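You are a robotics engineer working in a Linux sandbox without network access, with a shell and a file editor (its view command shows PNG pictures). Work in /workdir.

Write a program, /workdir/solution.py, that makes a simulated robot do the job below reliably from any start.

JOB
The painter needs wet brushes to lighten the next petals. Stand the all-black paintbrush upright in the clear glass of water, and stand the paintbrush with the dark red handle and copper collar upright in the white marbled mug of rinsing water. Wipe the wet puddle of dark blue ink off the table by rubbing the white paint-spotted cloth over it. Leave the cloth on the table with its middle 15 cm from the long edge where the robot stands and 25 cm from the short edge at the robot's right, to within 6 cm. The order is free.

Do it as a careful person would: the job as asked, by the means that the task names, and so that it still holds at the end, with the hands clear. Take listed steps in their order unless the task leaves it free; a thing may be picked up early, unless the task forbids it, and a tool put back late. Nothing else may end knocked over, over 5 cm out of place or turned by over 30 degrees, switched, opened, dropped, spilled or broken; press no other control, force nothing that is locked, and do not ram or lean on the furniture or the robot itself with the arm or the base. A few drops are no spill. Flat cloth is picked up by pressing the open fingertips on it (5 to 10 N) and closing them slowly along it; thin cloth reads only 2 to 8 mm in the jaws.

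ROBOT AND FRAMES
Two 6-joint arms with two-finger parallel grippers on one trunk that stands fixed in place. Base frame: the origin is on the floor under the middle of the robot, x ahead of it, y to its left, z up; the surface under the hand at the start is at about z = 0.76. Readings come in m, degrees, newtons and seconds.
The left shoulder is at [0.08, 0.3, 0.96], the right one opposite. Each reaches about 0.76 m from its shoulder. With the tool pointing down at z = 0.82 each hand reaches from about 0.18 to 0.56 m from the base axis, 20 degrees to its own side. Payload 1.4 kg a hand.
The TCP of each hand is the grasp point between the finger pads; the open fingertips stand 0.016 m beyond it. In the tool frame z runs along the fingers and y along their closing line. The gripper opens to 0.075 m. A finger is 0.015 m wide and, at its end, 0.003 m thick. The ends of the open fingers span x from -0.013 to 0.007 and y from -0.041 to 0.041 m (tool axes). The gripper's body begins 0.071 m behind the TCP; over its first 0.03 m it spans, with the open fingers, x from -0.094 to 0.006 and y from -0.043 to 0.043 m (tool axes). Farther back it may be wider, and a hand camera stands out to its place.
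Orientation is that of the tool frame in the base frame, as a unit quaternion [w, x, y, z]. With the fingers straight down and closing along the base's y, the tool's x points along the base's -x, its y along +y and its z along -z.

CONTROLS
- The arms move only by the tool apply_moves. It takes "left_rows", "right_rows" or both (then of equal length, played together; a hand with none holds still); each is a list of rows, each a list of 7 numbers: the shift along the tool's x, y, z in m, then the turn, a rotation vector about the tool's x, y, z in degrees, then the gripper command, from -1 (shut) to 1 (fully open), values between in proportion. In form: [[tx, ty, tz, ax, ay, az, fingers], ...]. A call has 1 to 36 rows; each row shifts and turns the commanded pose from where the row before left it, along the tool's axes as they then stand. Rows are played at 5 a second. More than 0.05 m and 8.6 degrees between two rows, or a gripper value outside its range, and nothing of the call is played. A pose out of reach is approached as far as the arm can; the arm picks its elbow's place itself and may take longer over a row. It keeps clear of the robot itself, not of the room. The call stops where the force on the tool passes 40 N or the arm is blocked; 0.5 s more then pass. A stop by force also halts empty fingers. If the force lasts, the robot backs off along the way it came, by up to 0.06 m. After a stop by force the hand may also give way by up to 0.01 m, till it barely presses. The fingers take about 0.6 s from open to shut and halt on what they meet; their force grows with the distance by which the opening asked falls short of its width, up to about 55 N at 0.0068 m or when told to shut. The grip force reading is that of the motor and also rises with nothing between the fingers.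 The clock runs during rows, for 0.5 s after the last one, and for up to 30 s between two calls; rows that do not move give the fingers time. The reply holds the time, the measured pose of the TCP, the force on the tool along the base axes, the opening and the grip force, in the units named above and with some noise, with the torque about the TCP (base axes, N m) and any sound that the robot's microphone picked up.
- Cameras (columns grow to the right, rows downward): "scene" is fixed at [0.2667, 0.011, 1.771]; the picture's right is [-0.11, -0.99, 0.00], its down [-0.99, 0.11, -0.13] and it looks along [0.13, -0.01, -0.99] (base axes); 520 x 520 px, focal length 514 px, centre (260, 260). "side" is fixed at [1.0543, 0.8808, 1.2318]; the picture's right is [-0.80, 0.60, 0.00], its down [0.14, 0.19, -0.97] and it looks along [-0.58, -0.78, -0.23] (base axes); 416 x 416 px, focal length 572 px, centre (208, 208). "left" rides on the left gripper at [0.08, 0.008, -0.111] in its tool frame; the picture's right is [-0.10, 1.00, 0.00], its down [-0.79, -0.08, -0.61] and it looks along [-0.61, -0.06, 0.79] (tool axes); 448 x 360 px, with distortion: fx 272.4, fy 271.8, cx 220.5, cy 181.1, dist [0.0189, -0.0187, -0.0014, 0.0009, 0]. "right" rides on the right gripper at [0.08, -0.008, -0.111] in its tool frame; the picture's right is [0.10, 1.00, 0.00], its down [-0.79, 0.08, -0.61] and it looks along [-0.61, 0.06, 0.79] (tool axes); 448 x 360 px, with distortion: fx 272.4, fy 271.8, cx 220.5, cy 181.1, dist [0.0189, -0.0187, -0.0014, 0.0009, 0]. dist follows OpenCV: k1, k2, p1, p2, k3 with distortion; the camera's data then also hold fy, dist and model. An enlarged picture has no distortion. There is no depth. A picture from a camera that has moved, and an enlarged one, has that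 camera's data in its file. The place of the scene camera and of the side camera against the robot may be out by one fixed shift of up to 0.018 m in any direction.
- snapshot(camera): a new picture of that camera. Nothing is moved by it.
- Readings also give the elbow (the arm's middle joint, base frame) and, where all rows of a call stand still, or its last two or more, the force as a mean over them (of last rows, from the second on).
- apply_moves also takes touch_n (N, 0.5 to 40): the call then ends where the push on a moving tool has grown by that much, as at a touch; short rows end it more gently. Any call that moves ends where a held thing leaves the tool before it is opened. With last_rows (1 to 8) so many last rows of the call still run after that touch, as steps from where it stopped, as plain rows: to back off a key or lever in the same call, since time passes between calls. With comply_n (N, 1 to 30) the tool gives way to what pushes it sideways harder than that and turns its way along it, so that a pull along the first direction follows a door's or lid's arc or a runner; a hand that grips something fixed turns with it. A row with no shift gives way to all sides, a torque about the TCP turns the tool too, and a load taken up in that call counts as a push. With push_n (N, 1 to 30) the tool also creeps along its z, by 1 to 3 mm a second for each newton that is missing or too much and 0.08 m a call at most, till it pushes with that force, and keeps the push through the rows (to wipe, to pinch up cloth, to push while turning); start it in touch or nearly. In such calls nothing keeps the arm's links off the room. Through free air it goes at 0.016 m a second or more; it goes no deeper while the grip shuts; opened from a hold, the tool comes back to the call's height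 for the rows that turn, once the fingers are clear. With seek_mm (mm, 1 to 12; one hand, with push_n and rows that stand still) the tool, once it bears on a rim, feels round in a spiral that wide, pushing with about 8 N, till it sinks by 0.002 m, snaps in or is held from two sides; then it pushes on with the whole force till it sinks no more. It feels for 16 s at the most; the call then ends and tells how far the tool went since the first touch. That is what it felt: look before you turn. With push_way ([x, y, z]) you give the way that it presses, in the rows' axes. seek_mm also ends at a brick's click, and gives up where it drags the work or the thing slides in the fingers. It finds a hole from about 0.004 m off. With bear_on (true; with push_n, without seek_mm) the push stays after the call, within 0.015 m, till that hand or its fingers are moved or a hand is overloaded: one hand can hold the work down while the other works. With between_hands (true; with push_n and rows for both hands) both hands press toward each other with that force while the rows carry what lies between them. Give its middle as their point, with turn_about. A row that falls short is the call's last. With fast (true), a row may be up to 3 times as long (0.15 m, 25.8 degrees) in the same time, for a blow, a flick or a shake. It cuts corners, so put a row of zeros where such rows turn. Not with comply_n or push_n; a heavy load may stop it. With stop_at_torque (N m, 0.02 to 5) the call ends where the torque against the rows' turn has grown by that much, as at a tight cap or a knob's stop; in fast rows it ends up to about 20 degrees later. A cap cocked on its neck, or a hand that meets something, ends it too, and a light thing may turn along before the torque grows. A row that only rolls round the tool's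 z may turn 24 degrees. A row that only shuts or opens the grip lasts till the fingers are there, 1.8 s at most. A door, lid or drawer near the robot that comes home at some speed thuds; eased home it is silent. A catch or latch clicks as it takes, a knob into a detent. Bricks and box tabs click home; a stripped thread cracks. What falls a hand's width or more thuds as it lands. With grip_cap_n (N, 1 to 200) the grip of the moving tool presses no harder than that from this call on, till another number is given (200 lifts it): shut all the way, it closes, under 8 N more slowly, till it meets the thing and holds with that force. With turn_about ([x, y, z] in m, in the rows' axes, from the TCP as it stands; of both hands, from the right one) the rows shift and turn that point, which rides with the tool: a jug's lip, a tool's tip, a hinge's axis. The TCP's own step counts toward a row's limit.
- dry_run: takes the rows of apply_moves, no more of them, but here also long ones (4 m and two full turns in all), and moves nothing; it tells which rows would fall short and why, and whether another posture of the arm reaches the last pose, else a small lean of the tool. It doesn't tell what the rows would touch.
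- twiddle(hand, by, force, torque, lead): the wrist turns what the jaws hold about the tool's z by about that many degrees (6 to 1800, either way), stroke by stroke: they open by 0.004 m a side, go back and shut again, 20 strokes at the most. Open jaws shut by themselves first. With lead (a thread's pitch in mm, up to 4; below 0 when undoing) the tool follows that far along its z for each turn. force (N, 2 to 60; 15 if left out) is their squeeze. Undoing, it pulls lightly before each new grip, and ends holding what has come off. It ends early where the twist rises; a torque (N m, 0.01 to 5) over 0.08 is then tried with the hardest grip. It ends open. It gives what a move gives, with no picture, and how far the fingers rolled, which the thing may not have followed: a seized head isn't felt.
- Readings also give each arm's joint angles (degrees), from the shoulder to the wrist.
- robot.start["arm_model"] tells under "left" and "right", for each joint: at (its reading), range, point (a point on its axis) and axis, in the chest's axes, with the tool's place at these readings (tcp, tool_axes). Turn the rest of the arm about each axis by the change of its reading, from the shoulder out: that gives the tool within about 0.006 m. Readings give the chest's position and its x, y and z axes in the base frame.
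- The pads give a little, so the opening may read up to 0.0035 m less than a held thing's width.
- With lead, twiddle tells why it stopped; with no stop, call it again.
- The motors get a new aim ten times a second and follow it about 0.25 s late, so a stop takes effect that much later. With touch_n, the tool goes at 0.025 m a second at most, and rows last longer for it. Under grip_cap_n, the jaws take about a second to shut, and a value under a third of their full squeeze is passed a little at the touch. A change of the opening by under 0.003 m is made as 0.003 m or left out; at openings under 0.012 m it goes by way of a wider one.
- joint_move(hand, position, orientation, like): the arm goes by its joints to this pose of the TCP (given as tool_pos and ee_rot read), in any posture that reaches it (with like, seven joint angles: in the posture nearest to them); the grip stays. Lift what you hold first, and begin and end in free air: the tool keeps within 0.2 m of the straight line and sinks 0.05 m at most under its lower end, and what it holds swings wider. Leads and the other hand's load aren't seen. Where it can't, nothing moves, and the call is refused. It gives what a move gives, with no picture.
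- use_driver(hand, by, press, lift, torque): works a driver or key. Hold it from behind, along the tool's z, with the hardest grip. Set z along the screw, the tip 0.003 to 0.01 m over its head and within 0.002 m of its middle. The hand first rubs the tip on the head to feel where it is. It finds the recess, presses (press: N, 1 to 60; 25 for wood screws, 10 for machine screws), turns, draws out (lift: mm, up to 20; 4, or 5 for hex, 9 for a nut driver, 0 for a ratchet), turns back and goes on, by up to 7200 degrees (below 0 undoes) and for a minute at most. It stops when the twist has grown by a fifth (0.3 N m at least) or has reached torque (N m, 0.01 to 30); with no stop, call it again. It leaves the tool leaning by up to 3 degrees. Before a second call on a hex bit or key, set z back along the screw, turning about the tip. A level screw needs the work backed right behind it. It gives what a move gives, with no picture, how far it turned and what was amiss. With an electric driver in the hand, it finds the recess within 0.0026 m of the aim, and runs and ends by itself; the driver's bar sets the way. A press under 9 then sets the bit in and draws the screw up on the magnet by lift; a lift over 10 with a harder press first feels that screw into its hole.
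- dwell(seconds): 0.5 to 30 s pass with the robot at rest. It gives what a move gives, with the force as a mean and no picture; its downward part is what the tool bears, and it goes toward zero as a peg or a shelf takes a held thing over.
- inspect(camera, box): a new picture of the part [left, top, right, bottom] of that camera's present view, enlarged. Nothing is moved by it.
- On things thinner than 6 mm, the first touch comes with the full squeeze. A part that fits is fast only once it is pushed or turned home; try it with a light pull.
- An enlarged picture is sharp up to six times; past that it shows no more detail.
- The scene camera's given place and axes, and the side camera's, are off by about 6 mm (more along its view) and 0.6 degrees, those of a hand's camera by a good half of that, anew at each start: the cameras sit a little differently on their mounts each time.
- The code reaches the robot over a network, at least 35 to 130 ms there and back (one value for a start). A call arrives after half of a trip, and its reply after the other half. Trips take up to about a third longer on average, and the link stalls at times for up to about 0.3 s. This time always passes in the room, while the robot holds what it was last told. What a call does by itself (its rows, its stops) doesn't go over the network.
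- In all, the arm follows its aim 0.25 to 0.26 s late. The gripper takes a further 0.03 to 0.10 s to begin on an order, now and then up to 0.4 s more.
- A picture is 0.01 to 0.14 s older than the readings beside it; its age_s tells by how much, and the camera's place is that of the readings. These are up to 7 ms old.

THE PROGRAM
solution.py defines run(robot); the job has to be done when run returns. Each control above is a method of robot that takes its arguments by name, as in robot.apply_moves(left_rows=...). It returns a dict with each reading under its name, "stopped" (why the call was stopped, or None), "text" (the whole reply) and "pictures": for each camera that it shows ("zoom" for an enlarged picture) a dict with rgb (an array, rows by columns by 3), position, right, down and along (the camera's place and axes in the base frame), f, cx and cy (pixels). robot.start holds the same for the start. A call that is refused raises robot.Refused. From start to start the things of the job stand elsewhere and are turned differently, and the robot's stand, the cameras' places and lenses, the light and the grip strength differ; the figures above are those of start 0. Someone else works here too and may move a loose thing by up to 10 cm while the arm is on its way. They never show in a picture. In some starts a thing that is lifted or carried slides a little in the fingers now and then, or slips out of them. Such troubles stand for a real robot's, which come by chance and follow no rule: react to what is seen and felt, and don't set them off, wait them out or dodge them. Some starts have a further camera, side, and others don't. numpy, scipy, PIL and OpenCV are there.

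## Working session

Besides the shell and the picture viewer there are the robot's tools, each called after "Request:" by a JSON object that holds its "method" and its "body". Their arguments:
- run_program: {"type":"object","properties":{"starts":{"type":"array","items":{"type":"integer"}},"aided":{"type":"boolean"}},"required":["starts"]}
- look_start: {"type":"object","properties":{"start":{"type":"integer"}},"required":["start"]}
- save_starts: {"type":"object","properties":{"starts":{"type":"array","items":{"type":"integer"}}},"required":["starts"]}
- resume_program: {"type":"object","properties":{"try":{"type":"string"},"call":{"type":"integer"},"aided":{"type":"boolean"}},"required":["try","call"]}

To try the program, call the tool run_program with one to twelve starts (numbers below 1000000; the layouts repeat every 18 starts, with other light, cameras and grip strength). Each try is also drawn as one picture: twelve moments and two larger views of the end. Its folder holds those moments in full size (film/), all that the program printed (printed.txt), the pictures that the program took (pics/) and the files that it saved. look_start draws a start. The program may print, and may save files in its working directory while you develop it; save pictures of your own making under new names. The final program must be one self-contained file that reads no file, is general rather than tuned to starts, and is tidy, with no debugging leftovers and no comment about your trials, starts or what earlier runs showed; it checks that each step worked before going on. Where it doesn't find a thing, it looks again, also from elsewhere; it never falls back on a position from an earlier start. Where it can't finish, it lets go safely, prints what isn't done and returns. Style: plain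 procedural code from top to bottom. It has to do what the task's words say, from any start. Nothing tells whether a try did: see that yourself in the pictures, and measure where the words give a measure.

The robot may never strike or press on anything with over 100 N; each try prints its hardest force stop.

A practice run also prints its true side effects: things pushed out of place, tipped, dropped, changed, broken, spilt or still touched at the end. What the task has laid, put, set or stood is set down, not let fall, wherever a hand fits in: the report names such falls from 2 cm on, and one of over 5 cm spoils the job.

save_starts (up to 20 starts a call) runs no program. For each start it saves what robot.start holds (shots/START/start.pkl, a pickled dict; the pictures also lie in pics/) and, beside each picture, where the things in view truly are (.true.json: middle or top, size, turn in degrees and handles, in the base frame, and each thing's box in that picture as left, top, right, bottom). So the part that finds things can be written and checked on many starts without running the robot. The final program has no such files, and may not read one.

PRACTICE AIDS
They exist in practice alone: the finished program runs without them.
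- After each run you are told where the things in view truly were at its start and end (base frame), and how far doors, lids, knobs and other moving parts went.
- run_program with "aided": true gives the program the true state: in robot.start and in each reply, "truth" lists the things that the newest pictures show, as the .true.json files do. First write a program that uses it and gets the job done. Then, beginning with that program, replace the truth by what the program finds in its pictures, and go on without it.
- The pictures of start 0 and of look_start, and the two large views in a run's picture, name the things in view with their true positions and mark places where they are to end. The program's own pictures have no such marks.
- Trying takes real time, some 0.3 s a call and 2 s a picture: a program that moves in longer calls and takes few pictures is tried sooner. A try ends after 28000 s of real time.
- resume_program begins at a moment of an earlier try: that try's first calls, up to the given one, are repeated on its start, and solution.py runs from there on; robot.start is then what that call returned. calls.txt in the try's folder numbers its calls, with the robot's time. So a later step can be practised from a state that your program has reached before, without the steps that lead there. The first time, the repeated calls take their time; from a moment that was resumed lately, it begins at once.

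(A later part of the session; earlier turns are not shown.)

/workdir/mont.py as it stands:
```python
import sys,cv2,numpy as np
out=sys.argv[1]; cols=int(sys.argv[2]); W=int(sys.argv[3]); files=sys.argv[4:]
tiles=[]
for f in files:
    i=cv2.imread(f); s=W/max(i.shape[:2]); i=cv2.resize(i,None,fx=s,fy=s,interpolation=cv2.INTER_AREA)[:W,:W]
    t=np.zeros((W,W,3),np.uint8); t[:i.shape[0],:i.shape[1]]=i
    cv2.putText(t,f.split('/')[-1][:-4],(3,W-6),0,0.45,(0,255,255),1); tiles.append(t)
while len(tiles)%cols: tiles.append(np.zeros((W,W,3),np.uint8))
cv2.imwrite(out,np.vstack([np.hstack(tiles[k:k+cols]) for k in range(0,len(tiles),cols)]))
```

```bash
cd /workdir && ls runs/010_start0; grep -v '  T' runs/010_start0/log.txt | grep -v ' line ' | cut -c1-170
```

```text
calls.txt
film
film.png
log.txt
pics
printed.txt
solution.py
2/1.0:   . r 3 () [0.397 -0.299 0.884] (-0.5 -0.2 -0.2) 0.075 [0 27 0 93 60 90 0] 
3/2.2:   . r 3 () [0.394 -0.3 0.964] (-0.1 0.8 -2.6) 0.075 [0 25 0 78 78 90 0] 
4/3.3:   . r 22 () [0.216 -0.567 0.994] (2.5 -4.5 1.7) 0.075 [-60 11 0 89 73 89 0] 
5/8.3:   . l 3 () [0.399 0.301 0.885] (0.3 -1.1 0.2) 0.075 [0 27 0 93 60 91 0] 
6/9.4:   . l 3 () [0.398 0.301 0.964] (-1 0.8 -1.9) 0.075 [0 25 0 78 78 91 0] 
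7/10.6:   . l 22 () [0.215 0.566 0.994] (0.5 -1.8 -1.3) 0.075 [-60 10 0 90 72 89 0] 
8/15.6: mug 0.946
8/15.6: glass 0.751
9/15.6:   . r 22 () [0.378 -0.0819 0.832] (-6.9 -4.7 -0.2) 0.075 [35 41 0 83 56 90 -4] 
10/20.9: shift [-0.001871 -0.002905 0] 759 766
11/20.9:   . r 22 () [0.222 -0.568 0.99] (3 -3.9 1.8) 0.075 [-59 11 0 90 71 90 0] 
12/25.9: mug 0.943
12/25.9: glass 0.843
12/25.9: edges ([0.236 -0.2 0.76] [-1 0.004363 -0]) ([0.42 -0.512 0.76] [-0.01309 -1 -0])
12/25.9: place [0.386 -0.262 0.76]
12/25.9: JOB red
13/25.9: standing plan right 9.17 1.8 30 -35 270 0.12 0.532 0.04626
13/25.9: standing plan left 8.5 2.74 0 65 150 0.12 0.497 0.03261
13/25.9: standing plan right 25.6 1.8 30 -35 270 0.12 0.532 0.04626
13/25.9: standing plan right 22.3 1.8 15 -35 270 0.12 0.557 0.04078
13/25.9: standing plan right 7.94 1.8 15 -35 240 0.12 0.503 0.0661
13/25.9: standing plan right 54.8 1.8 30 -35 270 0.12 0.532 0.04626
13/25.9: standing plan left 28.4 2.74 0 65 150 0.12 0.497 0.03261
13/25.9: standing plan right 66.5 1.88 45 -35 270 0.12 0.498 0.05108
13/25.9: standing plan left 22.4 2.74 0 65 150 0.12 0.497 0.03261
13/25.9: standing plan left 6.14 2.74 0 65 150 0.12 0.497 0.03261
13/25.9: standing plan right 11.2 1.8 45 -35 300 0.12 0.553 0.05644
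13/25.9: standing plan left 59.6 2.74 0 65 150 0.12 0.497 0.03261
13/25.9: standing plan left 67.8 8.28 -15 35 150 0.16 0.441 0.05747
13/25.9: pick plan red [0.286 -0.005 0.764] 0 4.07 17.1 right -12 12 0.05 put_in_cup
14/25.9:   . r 36 () [0.398 -0.121 0.893] (2.4 0.9 1.5) 0.075 [38 22 0 101 52 99 -88] 
15/36.6:   . r 8 () [0.32 0.0018 0.872] (-0.3 -0.9 2.3) 0.075 [60 24 0 103 48 101 -108] 
16/38.8: handle 0.878 ([0.000134 0.007163 0] 4 0.05793 0.0065)
17/38.8:   . r 3 () [0.33 0.0088 0.801] (-2.4 -1.9 2.8) 0.0379 [59 34 0 106 36 101 -109] 
18/40.0: handle 0.884 ([0.0009976 6.976e-05 0] 4 0.058 0.006)
19/40.0:   . r 1 () [0.334 0.0041 0.8] (-1.3 0 1.1) 0.0379 [58 34 0 106 36 101 -110] 
20/40.8:   . r 14 (push_n) [0.339 0.0047 0.778] (-2.5 0.6 5.5) 0.0381 [58 38 0 106 32 101 -111] 
21/44.1:   . r 8 (grip_cap_n) [0.341 0.0046 0.778] (-3.6 -2.6 4.8) 0.0053 [58 38 0 106 31 102 -111] 
22/48.5:   . r 3 (grip_cap_n) [0.341 0.0046 0.778] (-2.2 -1.3 5.4) 0.0048 [58 38 0 106 32 102 -111] 
22/49.6: hold {name:red end:[-0.05526 1.135e-19 0.001391] way:[0.978 -2.123e-18 0.208]} 0.0048
23/49.6:   . r 5 () [0.319 0.004 0.878] (0.9 -2.3 -3) 0.0048 [60 26 0 99 54 101 -108] 
23/51.2: standing plan right 11.6 1.8 30 -35 270 0.12 0.532 0.04626
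24/51.2:   . r 22 () [0.551 -0.0693 1.01] (-10.4 -0.9 -3.4) 0.0048 [13 32 0 74 26 41 -22] 
25/56.2: mug 0.932
25/56.2: cup [-0.001 0 0]
25/56.2: held 0.914 0.916 0.984 0.01254 0.08684 0.008 -3 0.005156
25/56.2: offsets [-0.003632 -0.007221 0] [-0.004696 -0.003762 0]
26/56.2:   . r 1 () [0.553 -0.0687 1.03] (-3.8 -1 -1.4) 0.0048 [13 32 0 70 29 41 -22] 
27/57.1:   . r 7 () [0.565 0.0563 1.04] (-12 -6.6 -4.1) 0.0048 [26 48 0 44 32 51 -12] 
28/59.1:   . r 1 () [0.566 0.057 1.03] (0.6 0.5 1.7) 0.0048 [26 47 0 46 31 52 -12] 
29/59.8: mug 0.927
29/59.8: cup [-0.001 0 0]
30/59.8:   . r 12 () [0.547 0.0491 0.902] (0.2 -0.2 2) 0.0048 [26 45 0 79 0 52 -12] 
31/62.9: mug 0.852
31/62.9: cup [0 0.002 0]
32/62.9:   . r 7 (push_n push_way) [0.549 0.0498 0.887] (2.4 1 3.3) 0.0048 [26 47 0 81 -4 52 -12] 
32/64.9: sunk [0.002042 0.001807 -0.01225]
33/64.9:   . r 1 () [0.549 0.0498 0.886] (-0.3 -0.6 3) 0.0168 [26 47 0 81 -4 52 -12] 
34/65.8:   . r 1 () [0.548 0.0494 0.883] (-0.8 -0.5 2.1) 0.0258 [26 47 0 81 -4 52 -12] 
35/66.8:   . r 1 () [0.548 0.0491 0.881] (-1.7 -0.7 2) 0.0378 [26 47 0 81 -4 52 -12] 
36/67.7:   . r 1 () [0.548 0.0491 0.881] (1.2 -0.2 1.1) 0.0528 [26 47 0 81 -4 52 -12] 
37/68.7:   . r 1 () [0.548 0.0492 0.881] (-0.2 -1 1.8) 0.0678 [26 47 0 81 -4 52 -12] 
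38/69.6:   . r 10 () [0.516 -0.0318 1.01] (-1.6 0.4 -3) 0.0678 [19 27 0 82 21 47 -17] 
40/73.2:   . r 3 () [0.516 -0.0318 1.01] (-0.4 1.4 -2.3) 0.0678 [19 27 0 82 21 47 -17] 
41/74.3:   . r 1 () [0.516 -0.0318 1.01] (0 0.5 -1.6) 0.0678 [19 27 0 82 21 47 -17] 
42/75.1:   . r 22 () [0.219 -0.57 0.993] (0.2 -1.8 0.6) 0.0748 [-60 11 0 89 72 89 0] 
43/80.1: mug 0.952
43/80.1: glass 0.844
50/80.1: mug 0.935
50/80.1: standing red 0.999 0.0455 21 6 26
51/80.1: JOB ink
51/80.1: cloth [0.368 -0.282 0.765] right 0.817 135
52/80.1:   . r 22 () [0.367 -0.283 0.892] (0.3 -0.5 1.3) 0.0748 [-3 17 0 105 58 90 43] 
53/87.5:   . r 3 () [0.37 -0.281 0.802] (1.6 0.3 1.3) 0.0748 [-2 27 0 114 39 90 43] 
54/88.6:   . r 12 (push_n) [0.369 -0.28 0.778] (-1.6 0.7 7.5) 0.0748 [-2 30 0 116 34 90 43] 
55/91.6:   . r 14 (push_n grip_cap_n) [0.369 -0.279 0.777] (-2.1 -1.1 9.3) 0.0078 [-2 31 0 116 34 90 43] 
55/101.9: pinch 0.0078
56/101.9:   . r 1 () [0.367 -0.28 0.779] (1.7 0.1 -0.9) 0.0078 [-2 30 0 116 34 90 43] 
57/102.7:   . r 1 () [0.364 -0.28 0.789] (-0.2 -0.4 -1.9) 0.0077 [-2 28 0 116 37 90 43] 
58/103.4:   . r 10 () [0.372 -0.143 0.796] (-3.6 -2 0.8) 0.0077 [20 32 0 108 39 90 66] 
59/106.0:   . r 6 (push_n) [0.374 -0.141 0.783] (-0.2 0.5 1.8) 0.0077 [21 34 0 108 37 90 66] 
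60/107.7:   . r 36 (push_n) [0.356 -0.0381 0.777] (3.2 0.8 7.5) 0.0074 [35 40 0 100 39 90 80] 
61/115.5:   . r 36 (push_n) [0.4 -0.118 0.776] (3 5.1 7.9) 0.0071 [20 38 0 103 35 86 66] 
62/123.2:   . r 24 (push_n) [0.384 -0.116 0.776] (2.3 4.4 7.9) 0.007 [22 35 0 108 32 86 67] 
63/128.6:   . r 1 () [0.374 -0.133 0.779] (-0.9 -0.4 2.1) 0.0069 [23 38 0 103 43 92 68] 
64/129.3:   . r 1 () [0.377 -0.126 0.784] (-4.8 -2.9 0.4) 0.0069 [23 38 0 101 44 92 68] 
65/130.2:   . r 10 () [0.385 -0.257 0.786] (2.1 1.7 -0.9) 0.0069 [2 32 0 110 38 90 47] 
66/132.7:   . r 1 () [0.388 -0.261 0.785] (3.6 1.8 -0.5) 0.0069 [1 32 0 110 37 90 46] 
67/133.4:   . r 5 () [0.387 -0.262 0.785] (0.6 0.2 1.2) 0.0745 [1 32 0 110 37 90 46] 
68/135.0:   . r 4 () [0.383 -0.262 0.879] (-0.8 1.2 -3.5) 0.0745 [1 22 0 102 57 90 46] 
70/137.4:   . r 3 () [0.383 -0.262 0.879] (-0.2 -0.4 -1.6) 0.0745 [1 22 0 102 57 90 46] 
71/138.5:   . r 4 () [0.384 -0.262 0.97] (-1 0.5 -3.3) 0.0745 [1 19 0 85 77 90 46] 
72/139.9:   . r 22 () [0.214 -0.567 0.992] (2.7 -2.2 0.8) 0.0745 [-60 10 0 90 72 89 0] 
73/144.9: mug 0.954
73/144.9: glass 0.832
74/144.9: cloth check [0.0159 -0.003957 0.005]
74/144.9: JOB black
75/144.9: standing plan right 5.57 1.28 30 -65 0 0.085 0.708 0.04876
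75/144.9: standing plan right 1.34 1.28 30 -90 0 0.085 0.696 0.05039
75/144.9: standing plan right 0.75 1.28 30 -90 0 0.085 0.696 0.05039
75/144.9: standing plan right 2.25 1.28 30 -90 0 0.085 0.696 0.05039
75/144.9: pick plan black [0.236 0.066 0.764] 0 0.738 8.52 right -3 12 0.065 put_in_cup
76/144.9:   . r 36 () [0.391 -0.065 0.891] (-3.8 -3.4 0.2) 0.0745 [45 27 0 93 55 99 -88] 
77/155.0:   . r 8 () [0.28 0.0668 0.867] (-1 -0.5 1.5) 0.0745 [69 31 0 94 51 101 -108] 
78/157.2: handle 0.966 ([0.0001695 0.005185 0] 4.5 0.007018 0.009)
79/157.2:   . r 3 () [0.296 0.0751 0.801] (-1.2 -3.8 2.1) 0.0375 [67 41 0 94 41 102 -110] 
80/158.4: handle 0.97 ([-0.005063 0.0006046 0] 4.5 0.007955 0.01)
81/158.4:   . r 1 () [0.295 0.079 0.801] (0.6 0.5 1.2) 0.0375 [68 41 0 95 40 102 -110] 
82/159.2:   . r 14 (push_n) [0.298 0.0792 0.779] (-2.6 -1.6 5.2) 0.0377 [67 44 0 95 36 102 -110] 
83/162.5:   . r 8 (grip_cap_n) [0.301 0.0799 0.778] (-1.4 -2.6 4.9) 0.0083 [67 44 0 95 36 102 -111] 
84/166.7:   . r 3 (grip_cap_n) [0.301 0.0799 0.778] (-2.1 -2.3 4.5) 0.008 [67 44 0 95 36 102 -111] 
84/167.8: hold {name:black end:[-0.07102 3.994e-19 -0.001958] way:[0.978 -5.744e-18 0.208]} 0.008
85/167.8:   . r 5 () [0.278 0.076 0.875] (0 -3.1 -1.9) 0.0078 [70 34 0 87 57 101 -108] 
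85/169.4: standing plan right 2.24 1.28 30 -90 0 0.085 0.696 0.05039
86/169.4:   . r 36 () [0.7 -0.197 1.02] (-13.6 0.7 -2.5) 0.0078 [-2 51 0 56 0 41 6] 
87/177.3: glass 0.819
87/177.3: cup [-0.001 0 0]
87/177.3: held 0.913 0.894 0.981 0.009611 0.106 0.012 -4.5 -0.0007049
87/177.3: offsets [-0.005584 -0.009358 0] [-0.001138 -0.003734 1.11e-16]
88/177.3:   . r 1 () [0.701 -0.197 1.02] (-7.3 0.7 -0.7) 0.0078 [-2 51 0 56 0 41 6] 
89/178.2:   . r 5 () [0.623 -0.194 1.01] (8 -0.5 -0.8) 0.0078 [-2 33 0 89 -13 40 5] 
90/179.7:   . r 1 () [0.62 -0.194 1.02] (7.1 0.1 -0.2) 0.0078 [-2 31 0 90 -13 40 5] 
91/180.5: glass 0.779
91/180.5: cup [0 0 0]
92/180.5:   . r 9 () [0.615 -0.187 0.924] (-0.3 -0.5 2.4) 0.0078 [-2 39 0 101 -34 41 5] 
93/182.9:   . r 2 () [0.611 -0.181 0.912] (-1.6 -0.1 0.1) 0.0078 [-1 40 0 102 -35 43 5] 
94/184.0: glass 0.765
94/184.0: cup [0 0 0]
95/184.0:   . r 7 (push_n push_way) [0.611 -0.181 0.892] (0.3 -0.6 1) 0.0078 [-1 42 0 103 -38 43 5] 
95/186.0: sunk [1.697e-05 0.001462 -0.01866]
96/186.0:   . r 1 () [0.611 -0.181 0.892] (0.8 -0.2 1.7) 0.0169 [-1 42 0 103 -39 43 5] 
97/186.9:   . r 1 () [0.611 -0.181 0.891] (-0.8 -0.3 1.3) 0.0259 [-1 42 0 103 -39 43 5] 
98/187.7:   . r 1 () [0.611 -0.181 0.891] (-0.8 0 1.2) 0.0379 [-1 42 0 103 -39 43 5] 
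99/188.6:   . r 1 () [0.611 -0.181 0.891] (-0.9 -0.5 2) 0.0529 [-1 42 0 103 -39 43 5] 
100/189.8:   . r 1 () [0.611 -0.181 0.891] (-1.1 -0.3 0.9) 0.0679 [-1 42 0 103 -39 43 5] 
101/190.7:   . r 10 () [0.545 -0.251 0.997] (1.5 0.3 -3.6) 0.0679 [-11 19 0 110 -15 33 0] 
103/194.3:   . r 3 () [0.545 -0.251 0.997] (-0.4 1.3 -1.6) 0.0679 [-11 19 0 110 -15 33 0] 
104/195.5:   . r 1 () [0.545 -0.251 0.997] (-0.2 0.7 -2.8) 0.0679 [-11 19 0 110 -15 33 0] 
105/196.2:   . r 22 () [0.217 -0.567 0.99] (0.7 -0.3 -1.8) 0.0749 [-60 11 0 90 72 88 0] 
106/201.2: mug 0.953
106/201.2: glass 0.771
112/201.2: glass 0.717
112/201.2: standing black 0.98 0.06853 318 -6 40
118/201.2: mug 0.935
118/201.2: standing red 0.999 0.0455 21 6 26
119/201.2: cloth check [0.01544 -0.003228 0.005]
```

View /workdir/runs/010_start0/film.png

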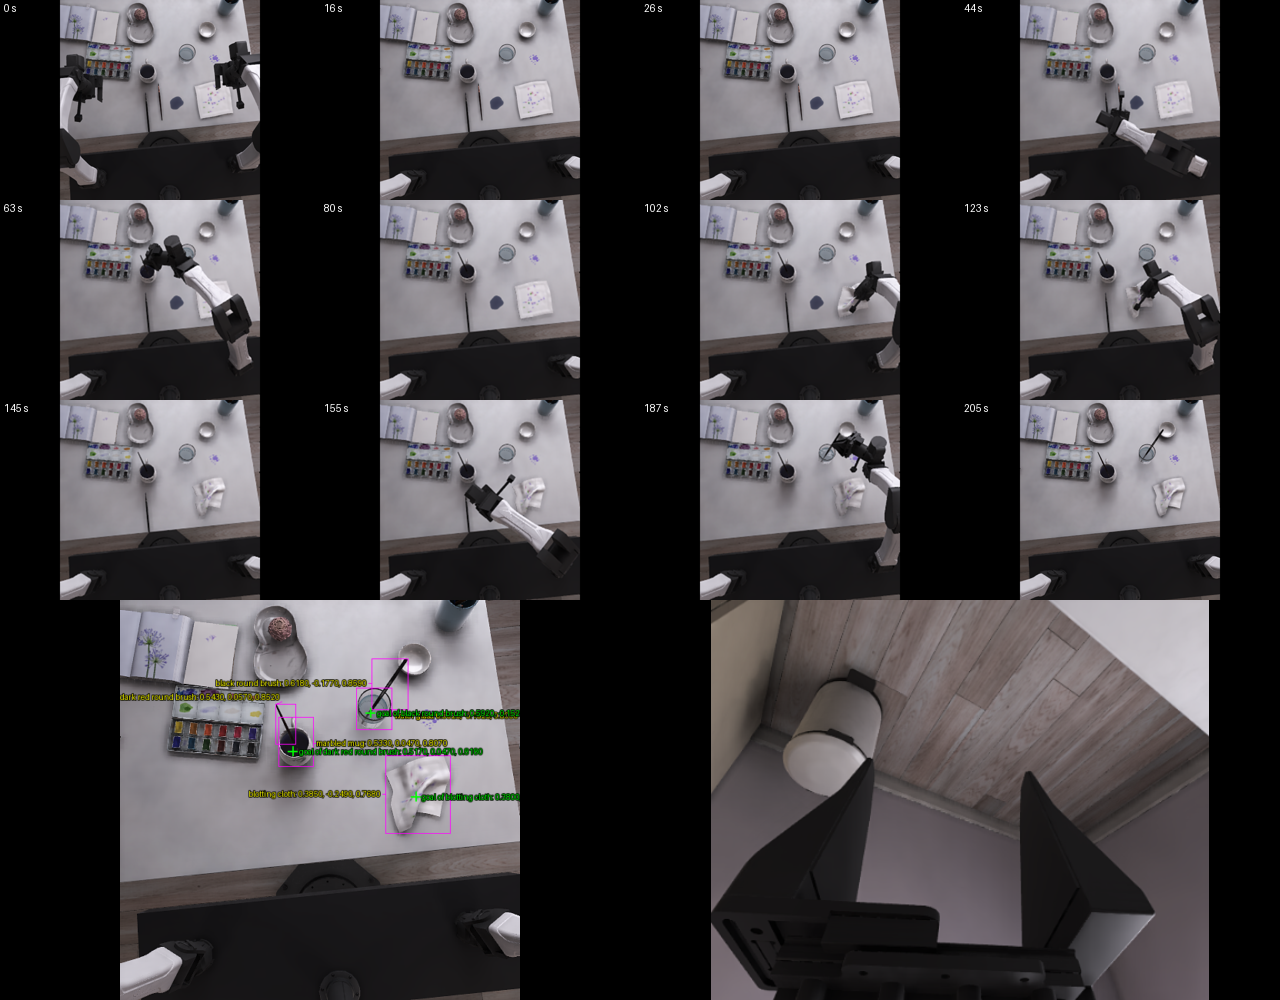

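```bash
cd /workdir && grep -v '  T' runs/010_start5/log.txt | grep -v -e ' line ' -e 'standing plan' -e '  \. ' | cut -c1-150 | awk 'NR<40 || /cloth|handle|black/' | head -80; ls runs/010_start5/pics/*.png | tr '\n' ' ' | sed 's#runs/010_start5/pics/##g'
```

```text
8/15.8: mug 0.923
8/15.8: glass 0.823
10/21.2: shift [-0.006351 -0.00142 0] 719 714
12/26.4: mug 0.919
12/26.4: glass 0.81
12/26.4: edges ([0.178 -0.2 0.76] [-1 0.01745 -0]) ([0.42 -0.514 0.76] [-0.01745 -1 -0])
12/26.4: place [0.327 -0.262 0.76]
12/26.4: JOB red
13/26.4: pick plan red [0.23 -0.005711 0.764] -0.5 0.0007294 26.9 right -9.5 0 0.05 put_in_cup
16/39.2: handle 0.854 ([0.01 -8.727e-05 0] -0.5 0.04717 0.006)
18/40.5: handle 0.869 ([0.004009 0.0009651 0] -0.5 0.05148 0.007)
23/51.2: hold {name:red end:[-0.05496 4.548e-19 0.0125] way:[1 -8.752e-18 0]} 0.0053
26/57.9: mug 0.919
26/57.9: cup [-0.002 0.002 0]
26/57.9: held 0.873 0.893 0.962 0.007663 0.08263 0.018 -6 -0.005634
26/57.9: offsets [0.003654 -0.01667 0] [0.005228 -0.01075 0]
30/61.8: mug 0.917
30/61.8: cup [0 -0.001 0]
32/64.8: mug 0.228
32/64.8: cup None
32/64.8: PRINT the mug isn't where it was seen
34/67.2: lay [0.27 0.16 0.764] -20 3.18
44/96.3: mug 0.919
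44/96.3: glass 0.806
44/96.3: JOB red
45/96.3: pick plan red [0.264 0.165 0.764] -20 0.793 11.6 right -20 12 0.05 put_in_cup
48/108.7: handle 0.863 ([0.008799 -0.002138 0] -20 0.04983 0.006)
50/110.3: handle 0.863 ([0.002563 0.001195 0] -20 0.05393 0.007)
54/120.5: hold {name:red end:[-0.05364 -5.337e-19 0.001736] way:[0.978 1.031e-17 0.208]} 0.0049
57/127.2: mug 0.918
57/127.2: cup [-0.002 0.002 0]
57/127.2: held 0.874 0.892 0.969 0.009388 0.08606 0.014 -3 -0.006055
57/127.2: offsets [0.004809 -0.01295 0] [0.00568 -0.01046 0]
61/130.9: mug 0.922
61/130.9: cup [0 0 0]
63/134.1: mug 0.426
63/134.1: cup None
63/134.1: PRINT the mug isn't where it was seen
65/136.4: lay [0.39 -0.24 0.764] -60 20.3
78/176.8: handle 0.912 ([0.006808 0.001204 0] -61.5 0.04607 0.008)
80/178.3: handle 0.909 ([0.001356 -0.0004017 0] -61.5 0.05214 0.008)
110/245.2: handle 0.877 ([0.008818 -0.002062 0] -19.5 0.05029 0.007)
112/246.8: handle 0.88 ([0.00161 0.001551 0] -19.5 0.04798 0.006)
141/313.6: handle 0.88 ([0.009489 -0.002638 0] -39.5 0.04737 0.007)
143/314.9: handle 0.888 ([0.002179 -0.0005005 0] -39.5 0.04851 0.007)
173/382.1: handle 0.864 ([0.007875 -0.001728 0] -19.5 0.04889 0.007)
175/384.0: handle 0.87 ([0.00161 0.001551 0] -19.5 0.04986 0.006)
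200/437.4: cloth [0.324 -0.286 0.765] right 0.866 -60
225/507.3: cloth check [0.277 0.432 0.005]
225/507.3: JOB cloth
225/507.3: cloth [0.604 0.17 0.765] left 1.5e+03 -105
225/507.3: PRINT the cloth can't be used from where it lies
227/509.3: cloth check [0.276 0.431 0.005]
227/509.3: JOB cloth
227/509.3: cloth [0.603 0.169 0.765] left 1.5e+03 -105
227/509.3: PRINT the cloth can't be used from where it lies
229/511.1: cloth check [0.293 0.428 0.005]
229/511.1: JOB cloth
229/511.1: cloth [0.62 0.166 0.765] left 1.5e+03 -105
229/511.1: PRINT the cloth can't be used from where it lies
231/513.0: cloth check [0.292 0.428 0.005]
231/513.0: JOB cloth
231/513.0: cloth [0.619 0.165 0.765] left 1.5e+03 -105
231/513.0: PRINT the cloth can't be used from where it lies
233/514.8: cloth check [0.276 0.431 0.005]
233/514.8: JOB cloth
233/514.8: cloth [0.603 0.169 0.765] left 1.5e+03 -105
233/514.8: PRINT the cloth can't be used from where it lies
235/516.6: cloth check [0.277 0.432 0.005]
235/516.6: JOB cloth
235/516.6: cloth [0.604 0.17 0.765] left 1.5e+03 -105
235/516.6: PRINT the cloth can't be used from where it lies
237/518.4: cloth check [0.276 0.43 0.005]
237/518.4: JOB black
238/518.4: pick plan black [0.181 0.06532 0.764] -0.5 3.16 33.4 right -9.5 -12 0.08 put_in_cup
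241/530.7: handle 0.945 ([0.005991 -0.001052 0] -0.5 0.002011 0.008)
244/532.8: handle 0.951 ([-0.07497 0.003654 0] -0.5 0.002922 0.009)
244/532.8: PRINT the black brush isn't where it was seen
250/547.0: cloth check [0.276 0.431 0.005]
250/547.0: JOB black
000_left.png 000_right.png 000_scene.png 000_side.png 010_scene.png 013_right.png 016_scene.png 017_zoom.png 021_right.png 023_right.png 034_zoom.png 038_zoom.png 041_zoom.png 057_scene.png 058_zoom.png 062_right.png 064_right.png 073_zoom.png 078_zoom.png 080_zoom.png 094_scene.png 095_zoom.png 099_right.png 101_right.png 109_zoom.png 114_zoom.png 116_zoom.png 131_scene.png 132_zoom.png 136_right.png 138_right.png 146_zoom.png 150_zoom.png 152_zoom.png 166_scene.png 167_zoom.png 170_right.png 172_right.png 180_zoom.png 184_zoom.png 188_zoom.png 201_scene.png 202_zoom.png 205_right.png 207_right.png 215_zoom.png 219_zoom.png 221_zoom.png 233_scene.png 234_zoom.png 260_scene.png 261_zoom.png 263_scene.png 265_scene.png 267_scene.png 269_scene.png 271_scene.png 273_scene.png 274_zoom.png 277_right.png 280_right.png 287_scene.png 288_zoom.png 291_right.png 297_scene.png 298_zoom.png 301_right.png 308_scene.png 309_zoom.png 312_right.png 319_scene.png 320_zoom.png 323_right.png 326_right.png 332_scene.png 333_zoom.png 336_right.png 342_scene.png 343_zoom.png 
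```

```bash
cd /workdir && cd runs/010_start5/pics && python3 ../../../mont.py ../../../tmp/m.png 4 450 034_zoom.png 038_zoom.png 041_zoom.png 080_zoom.png 094_scene.png 260_scene.png 261_zoom.png 277_right.png 280_right.png 291_right.png 301_right.png 013_right.png; cd /workdir; grep -v '  T' runs/010_start5/log.txt | grep -A60 '^238/' | grep -v -e 'standing plan' -e ' line ' | cut -c1-150 | head -30; grep handle runs/010_start5/log.txt | tail -7
```

```text
238/518.4: pick plan black [0.181 0.06532 0.764] -0.5 3.16 33.4 right -9.5 -12 0.08 put_in_cup
239/518.4:   . r 36 () [0.395 -0.0745 0.894] (-5.5 -4.1 -1.2) 0.0749 [37 32 0 81 68 82 -91] 
240/528.5:   . r 8 () [0.291 0.0539 0.867] (0.3 -1.9 0.2) 0.0749 [58 37 0 81 66 80 -112] 
241/530.7: handle 0.945 ([0.005991 -0.001052 0] -0.5 0.002011 0.008)
242/530.7:   . r 3 () [0.282 0.0649 0.803] (-0.6 -0.4 2.5) 0.038 [60 42 0 86 55 79 -112] 
243/532.0:   . r 1 () [0.278 0.0622 0.8] (0.5 -0.6 2) 0.038 [60 42 0 87 55 78 -112] 
244/532.8: handle 0.951 ([-0.07497 0.003654 0] -0.5 0.002922 0.009)
244/532.8: PRINT the black brush isn't where it was seen
246/534.0:   . r 3 () [0.278 0.0618 0.8] (-0.2 -1.7 0.8) 0.049 [60 42 0 87 55 78 -111] 
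247/535.4:   . r 5 () [0.276 0.0609 0.906] (0.1 -3.3 -2.4) 0.049 [60 37 0 71 78 78 -111] 
248/536.9:   . r 36 () [0.309 -0.503 0.977] (6.5 -3.2 2.1) 0.0749 [-38 16 0 86 73 87 -21] 
249/544.8:   . r 8 () [0.216 -0.566 0.987] (3 -4.8 1.8) 0.0749 [-60 11 0 90 72 89 0] 
250/547.0: mug 0.913
250/547.0: glass 0.807
250/547.0: cloth check [0.276 0.431 0.005]
250/547.0: JOB black
251/547.0: pick plan black [0.181 0.06532 0.764] -0.5 3.16 33.4 right -9.5 -12 0.08 put_in_cup
252/547.0:   . r 36 () [0.391 -0.0721 0.89] (-6.3 -4.8 -0.6) 0.0749 [37 33 0 82 68 81 -91] 
253/557.1:   . r 8 () [0.288 0.0563 0.862] (-3.6 -5.8 -0.6) 0.0749 [59 38 0 80 67 80 -111] 
254/559.3: handle 0.938 ([-0.05001 -0.0005636 0] -0.5 0.002596 0.008)
254/559.3: PRINT the black brush isn't where it was seen
256/560.5:   . r 3 () [0.288 0.0565 0.862] (-2 -4.2 -0.1) 0.0749 [59 38 0 80 67 80 -111] 
257/561.7:   . r 4 () [0.29 0.0581 0.952] (7 8.8 2.7) 0.0749 [59 37 0 60 88 80 -112] 
258/563.1:   . r 36 () [0.33 -0.502 0.958] (3.2 -1.2 -0.6) 0.0749 [-37 17 0 89 67 84 -20] 
259/570.9:   . r 8 () [0.216 -0.567 0.988] (0.7 -1 -1) 0.0749 [-60 11 0 90 72 89 -1] 
260/573.1: mug 0.915
260/573.1: glass 0.812
260/573.1: cloth check [0.276 0.431 0.005]
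260/573.1: JOB black
261/573.1: pick plan black [0.181 0.06532 0.764] -0.5 3.16 33.4 right -9.5 -12 0.08 put_in_cup
244/532.8: handle 0.951 ([-0.07497 0.003654 0] -0.5 0.002922 0.009)
254/559.3: handle 0.938 ([-0.05001 -0.0005636 0] -0.5 0.002596 0.008)
264/585.2: handle 0.94 ([-0.04901 -0.0005724 0] -0.5 0.003248 0.008)
275/612.0: handle 0.951 ([-0.04901 -0.0005724 0] -0.5 0.003217 0.009)
286/638.9: handle 0.947 ([0.004991 -0.001044 0] -0.5 0.0009128 0.008)
289/641.0: handle 0.951 ([-0.07297 0.003637 0] -0.5 0.004201 0.008)
299/667.5: handle 0.951 ([-0.04901 -0.0009799 0] 0 0.002042 0.008)
```

View /workdir/tmp/m.png

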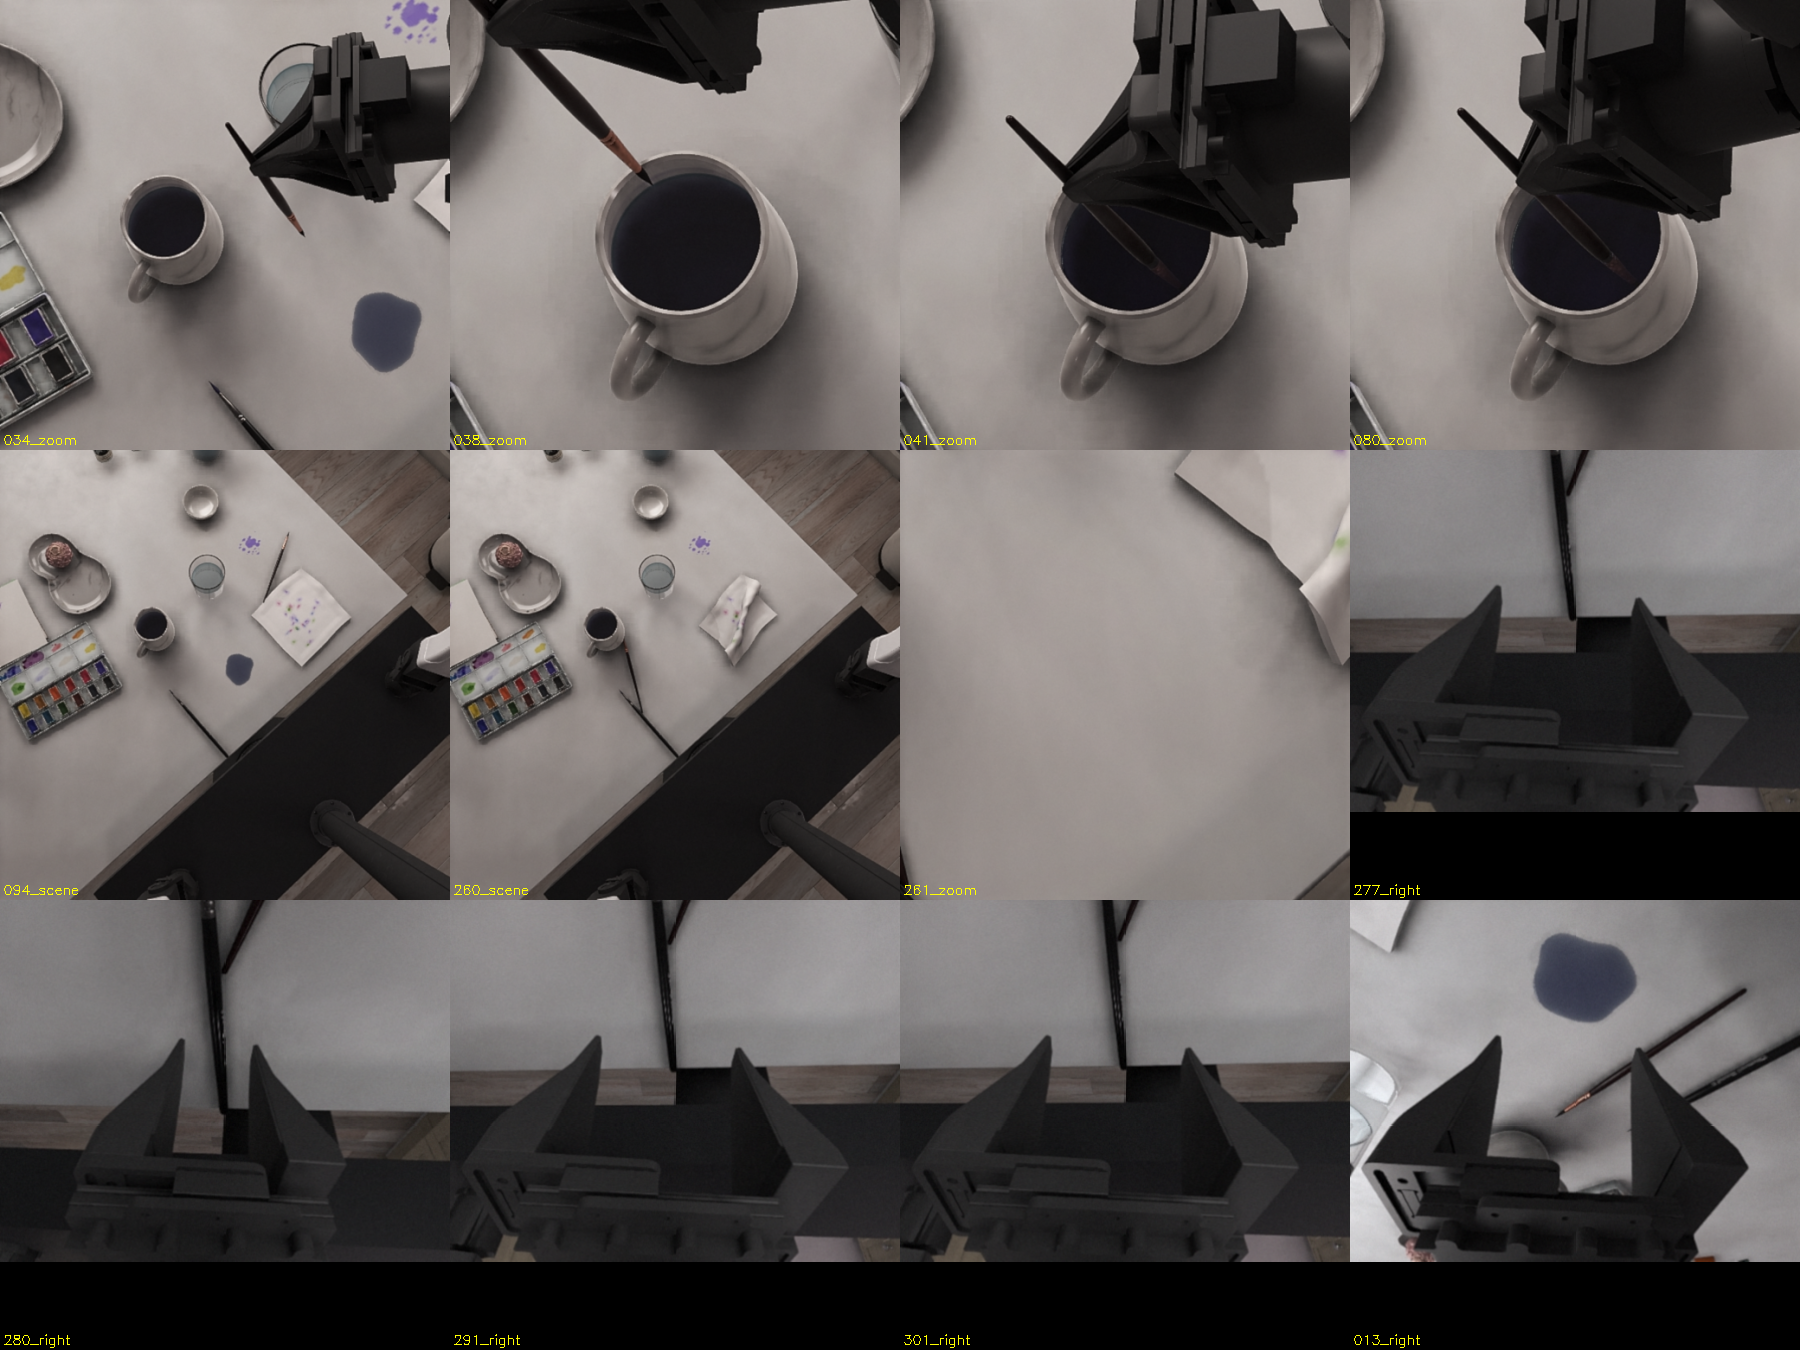

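```bash
cd /workdir && grep -e ' lay ' -e 'pick plan red' runs/010_start5/log.txt | cut -c1-150; grep -A22 '^190/' runs/010_start5/log.txt | grep -v -e 'T water' -e 'T marb' -e 'T blot' -e 'T black' | cut -c1-150 | head -30; grep 'T dark' runs/010_start5/log.txt | sed -n '1,12p'; grep -e 'T dark' -e 'T black' runs/010_start0/log.txt | awk '!s[$3 $5 $6 $7 $8]++'
```

```text
13/26.4: pick plan red [0.23 -0.005711 0.764] -0.5 0.0007294 26.9 right -9.5 0 0.05 put_in_cup
34/67.2: lay [0.27 0.16 0.764] -20 3.18
45/96.3: pick plan red [0.264 0.165 0.764] -20 0.793 11.6 right -20 12 0.05 put_in_cup
65/136.4: lay [0.39 -0.24 0.764] -60 20.3
75/164.5: pick plan red [0.388 -0.238 0.764] -63 0 10.8 right -63 12 0.05 put_in_cup
95/204.2: lay [0.27 0.16 0.764] -20 3.16
107/232.9: pick plan red [0.257 0.164 0.764] -19.5 1.55 14.1 right -19.5 12 0.05 put_in_cup
127/272.5: lay [0.3 5.551e-17 0.764] -40 38.5
138/301.0: pick plan red [0.289 0.002908 0.764] -39.5 0 10.8 right -39.5 12 0.05 put_in_cup
159/341.8: lay [0.27 0.16 0.764] -20 3.18
170/369.9: pick plan red [0.262 0.166 0.764] -19.5 1.32 12.1 right -19.5 12 0.05 put_in_cup
190/409.9: lay [0.3 5.551e-17 0.764] -40 38.5
190/408.7:   . r 3 () [0.513 0.0027 0.958] (0.1 -1.2 -4.6) 0.0049 [27 25 0 100 -4 68 -1] 
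190/408.7:   T dark red  (0.509 0.008 0.927) 133 162
190/409.9: lay [0.3 5.551e-17 0.764] -40 38.5
191/409.9:   . r 36 () [0.431 0.0175 1.03] (-0.5 -1.2 3) 0.0049 [50 15 0 90 30 106 -57] 
191/409.9:   T dark red  (0.45 -0.001 1.02) 179 110
192/417.8:   . r 8 () [0.335 -0.0211 0.856] (0.4 0 0.9) 0.0049 [57 32 0 96 53 102 -82] 
192/417.8:   T dark red  (0.358 -0.037 0.841) -130 90
193/420.0:   . r 3 () [0.334 -0.0298 0.797] (-0.5 -0.2 1.9) 0.0049 [56 38 0 101 43 102 -84] 
193/420.0:   T dark red  (0.357 -0.044 0.782) -128 90
194/421.2:   . r 12 (push_n) [0.336 -0.0315 0.778] (-2.6 0.3 4.1) 0.0049 [56 40 0 102 39 102 -85] 
194/421.2:   T dark red  (0.359 -0.046 0.764) -128 89
1/0.0:   T dark red  (0.321 0 0.764) -90 89
2/1.1:   T dark red  (0.321 0 0.764) -90 89
3/2.2:   T dark red  (0.321 0 0.764) -90 89
4/3.4:   T dark red  (0.321 0 0.764) -90 89
5/8.4:   T dark red  (0.321 0 0.764) -90 89
6/9.7:   T dark red  (0.321 0 0.764) -90 89
7/10.8:   T dark red  (0.321 0 0.764) -90 89
8/15.8:   T dark red  (0.321 0 0.764) -90 89
9/15.8:   T dark red  (0.321 0 0.764) -90 89
10/21.2:   T dark red  (0.321 0 0.764) -90 89
11/21.2:   T dark red  (0.321 0 0.764) -90 89
12/26.4:   T dark red  (0.321 0 0.764) -90 89
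1/0.0:   T black rou (0.326 0.07 0.764) -90 90
1/0.0:   T dark red  (0.371 0 0.764) -90 89
21/44.1:   T dark red  (0.376 -0.009 0.764) -106 89
23/49.6:   T dark red  (0.354 -0.011 0.862) -106 90
24/51.2:   T dark red  (0.538 -0.063 0.976) 148 160
26/56.2:   T dark red  (0.541 -0.063 0.994) 148 161
27/57.1:   T dark red  (0.553 0.061 0.998) 149 160
28/59.1:   T dark red  (0.555 0.061 0.994) 148 160
30/59.8:   T dark red  (0.536 0.053 0.864) 148 160
32/62.9:   T dark red  (0.538 0.054 0.849) 148 160
33/64.9:   T dark red  (0.543 0.056 0.852) 137 148
34/65.8:   T dark red  (0.543 0.057 0.852) 136 147
83/162.5:   T black rou (0.329 0.074 0.765) -97 89
84/166.7:   T black rou (0.329 0.074 0.765) -96 89
85/167.8:   T black rou (0.307 0.068 0.86) -97 91
86/169.4:   T black rou (0.695 -0.183 0.992) 135 158
88/177.3:   T black rou (0.696 -0.183 0.991) 135 158
89/178.2:   T black rou (0.617 -0.178 0.98) 135 158
90/179.7:   T black rou (0.615 -0.178 0.992) 136 159
91/180.5:   T black rou (0.614 -0.178 0.992) 136 159
92/180.5:   T black rou (0.611 -0.174 0.899) 136 160
93/182.9:   T black rou (0.607 -0.168 0.887) 135 159
95/184.0:   T black rou (0.607 -0.168 0.867) 135 159
96/186.0:   T black rou (0.608 -0.168 0.866) 135 154
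97/186.9:   T black rou (0.61 -0.17 0.865) 134 152
98/187.7:   T black rou (0.612 -0.172 0.864) 134 149
99/188.6:   T black rou (0.616 -0.175 0.861) 134 146
100/189.8:   T black rou (0.618 -0.177 0.859) 131 141
```

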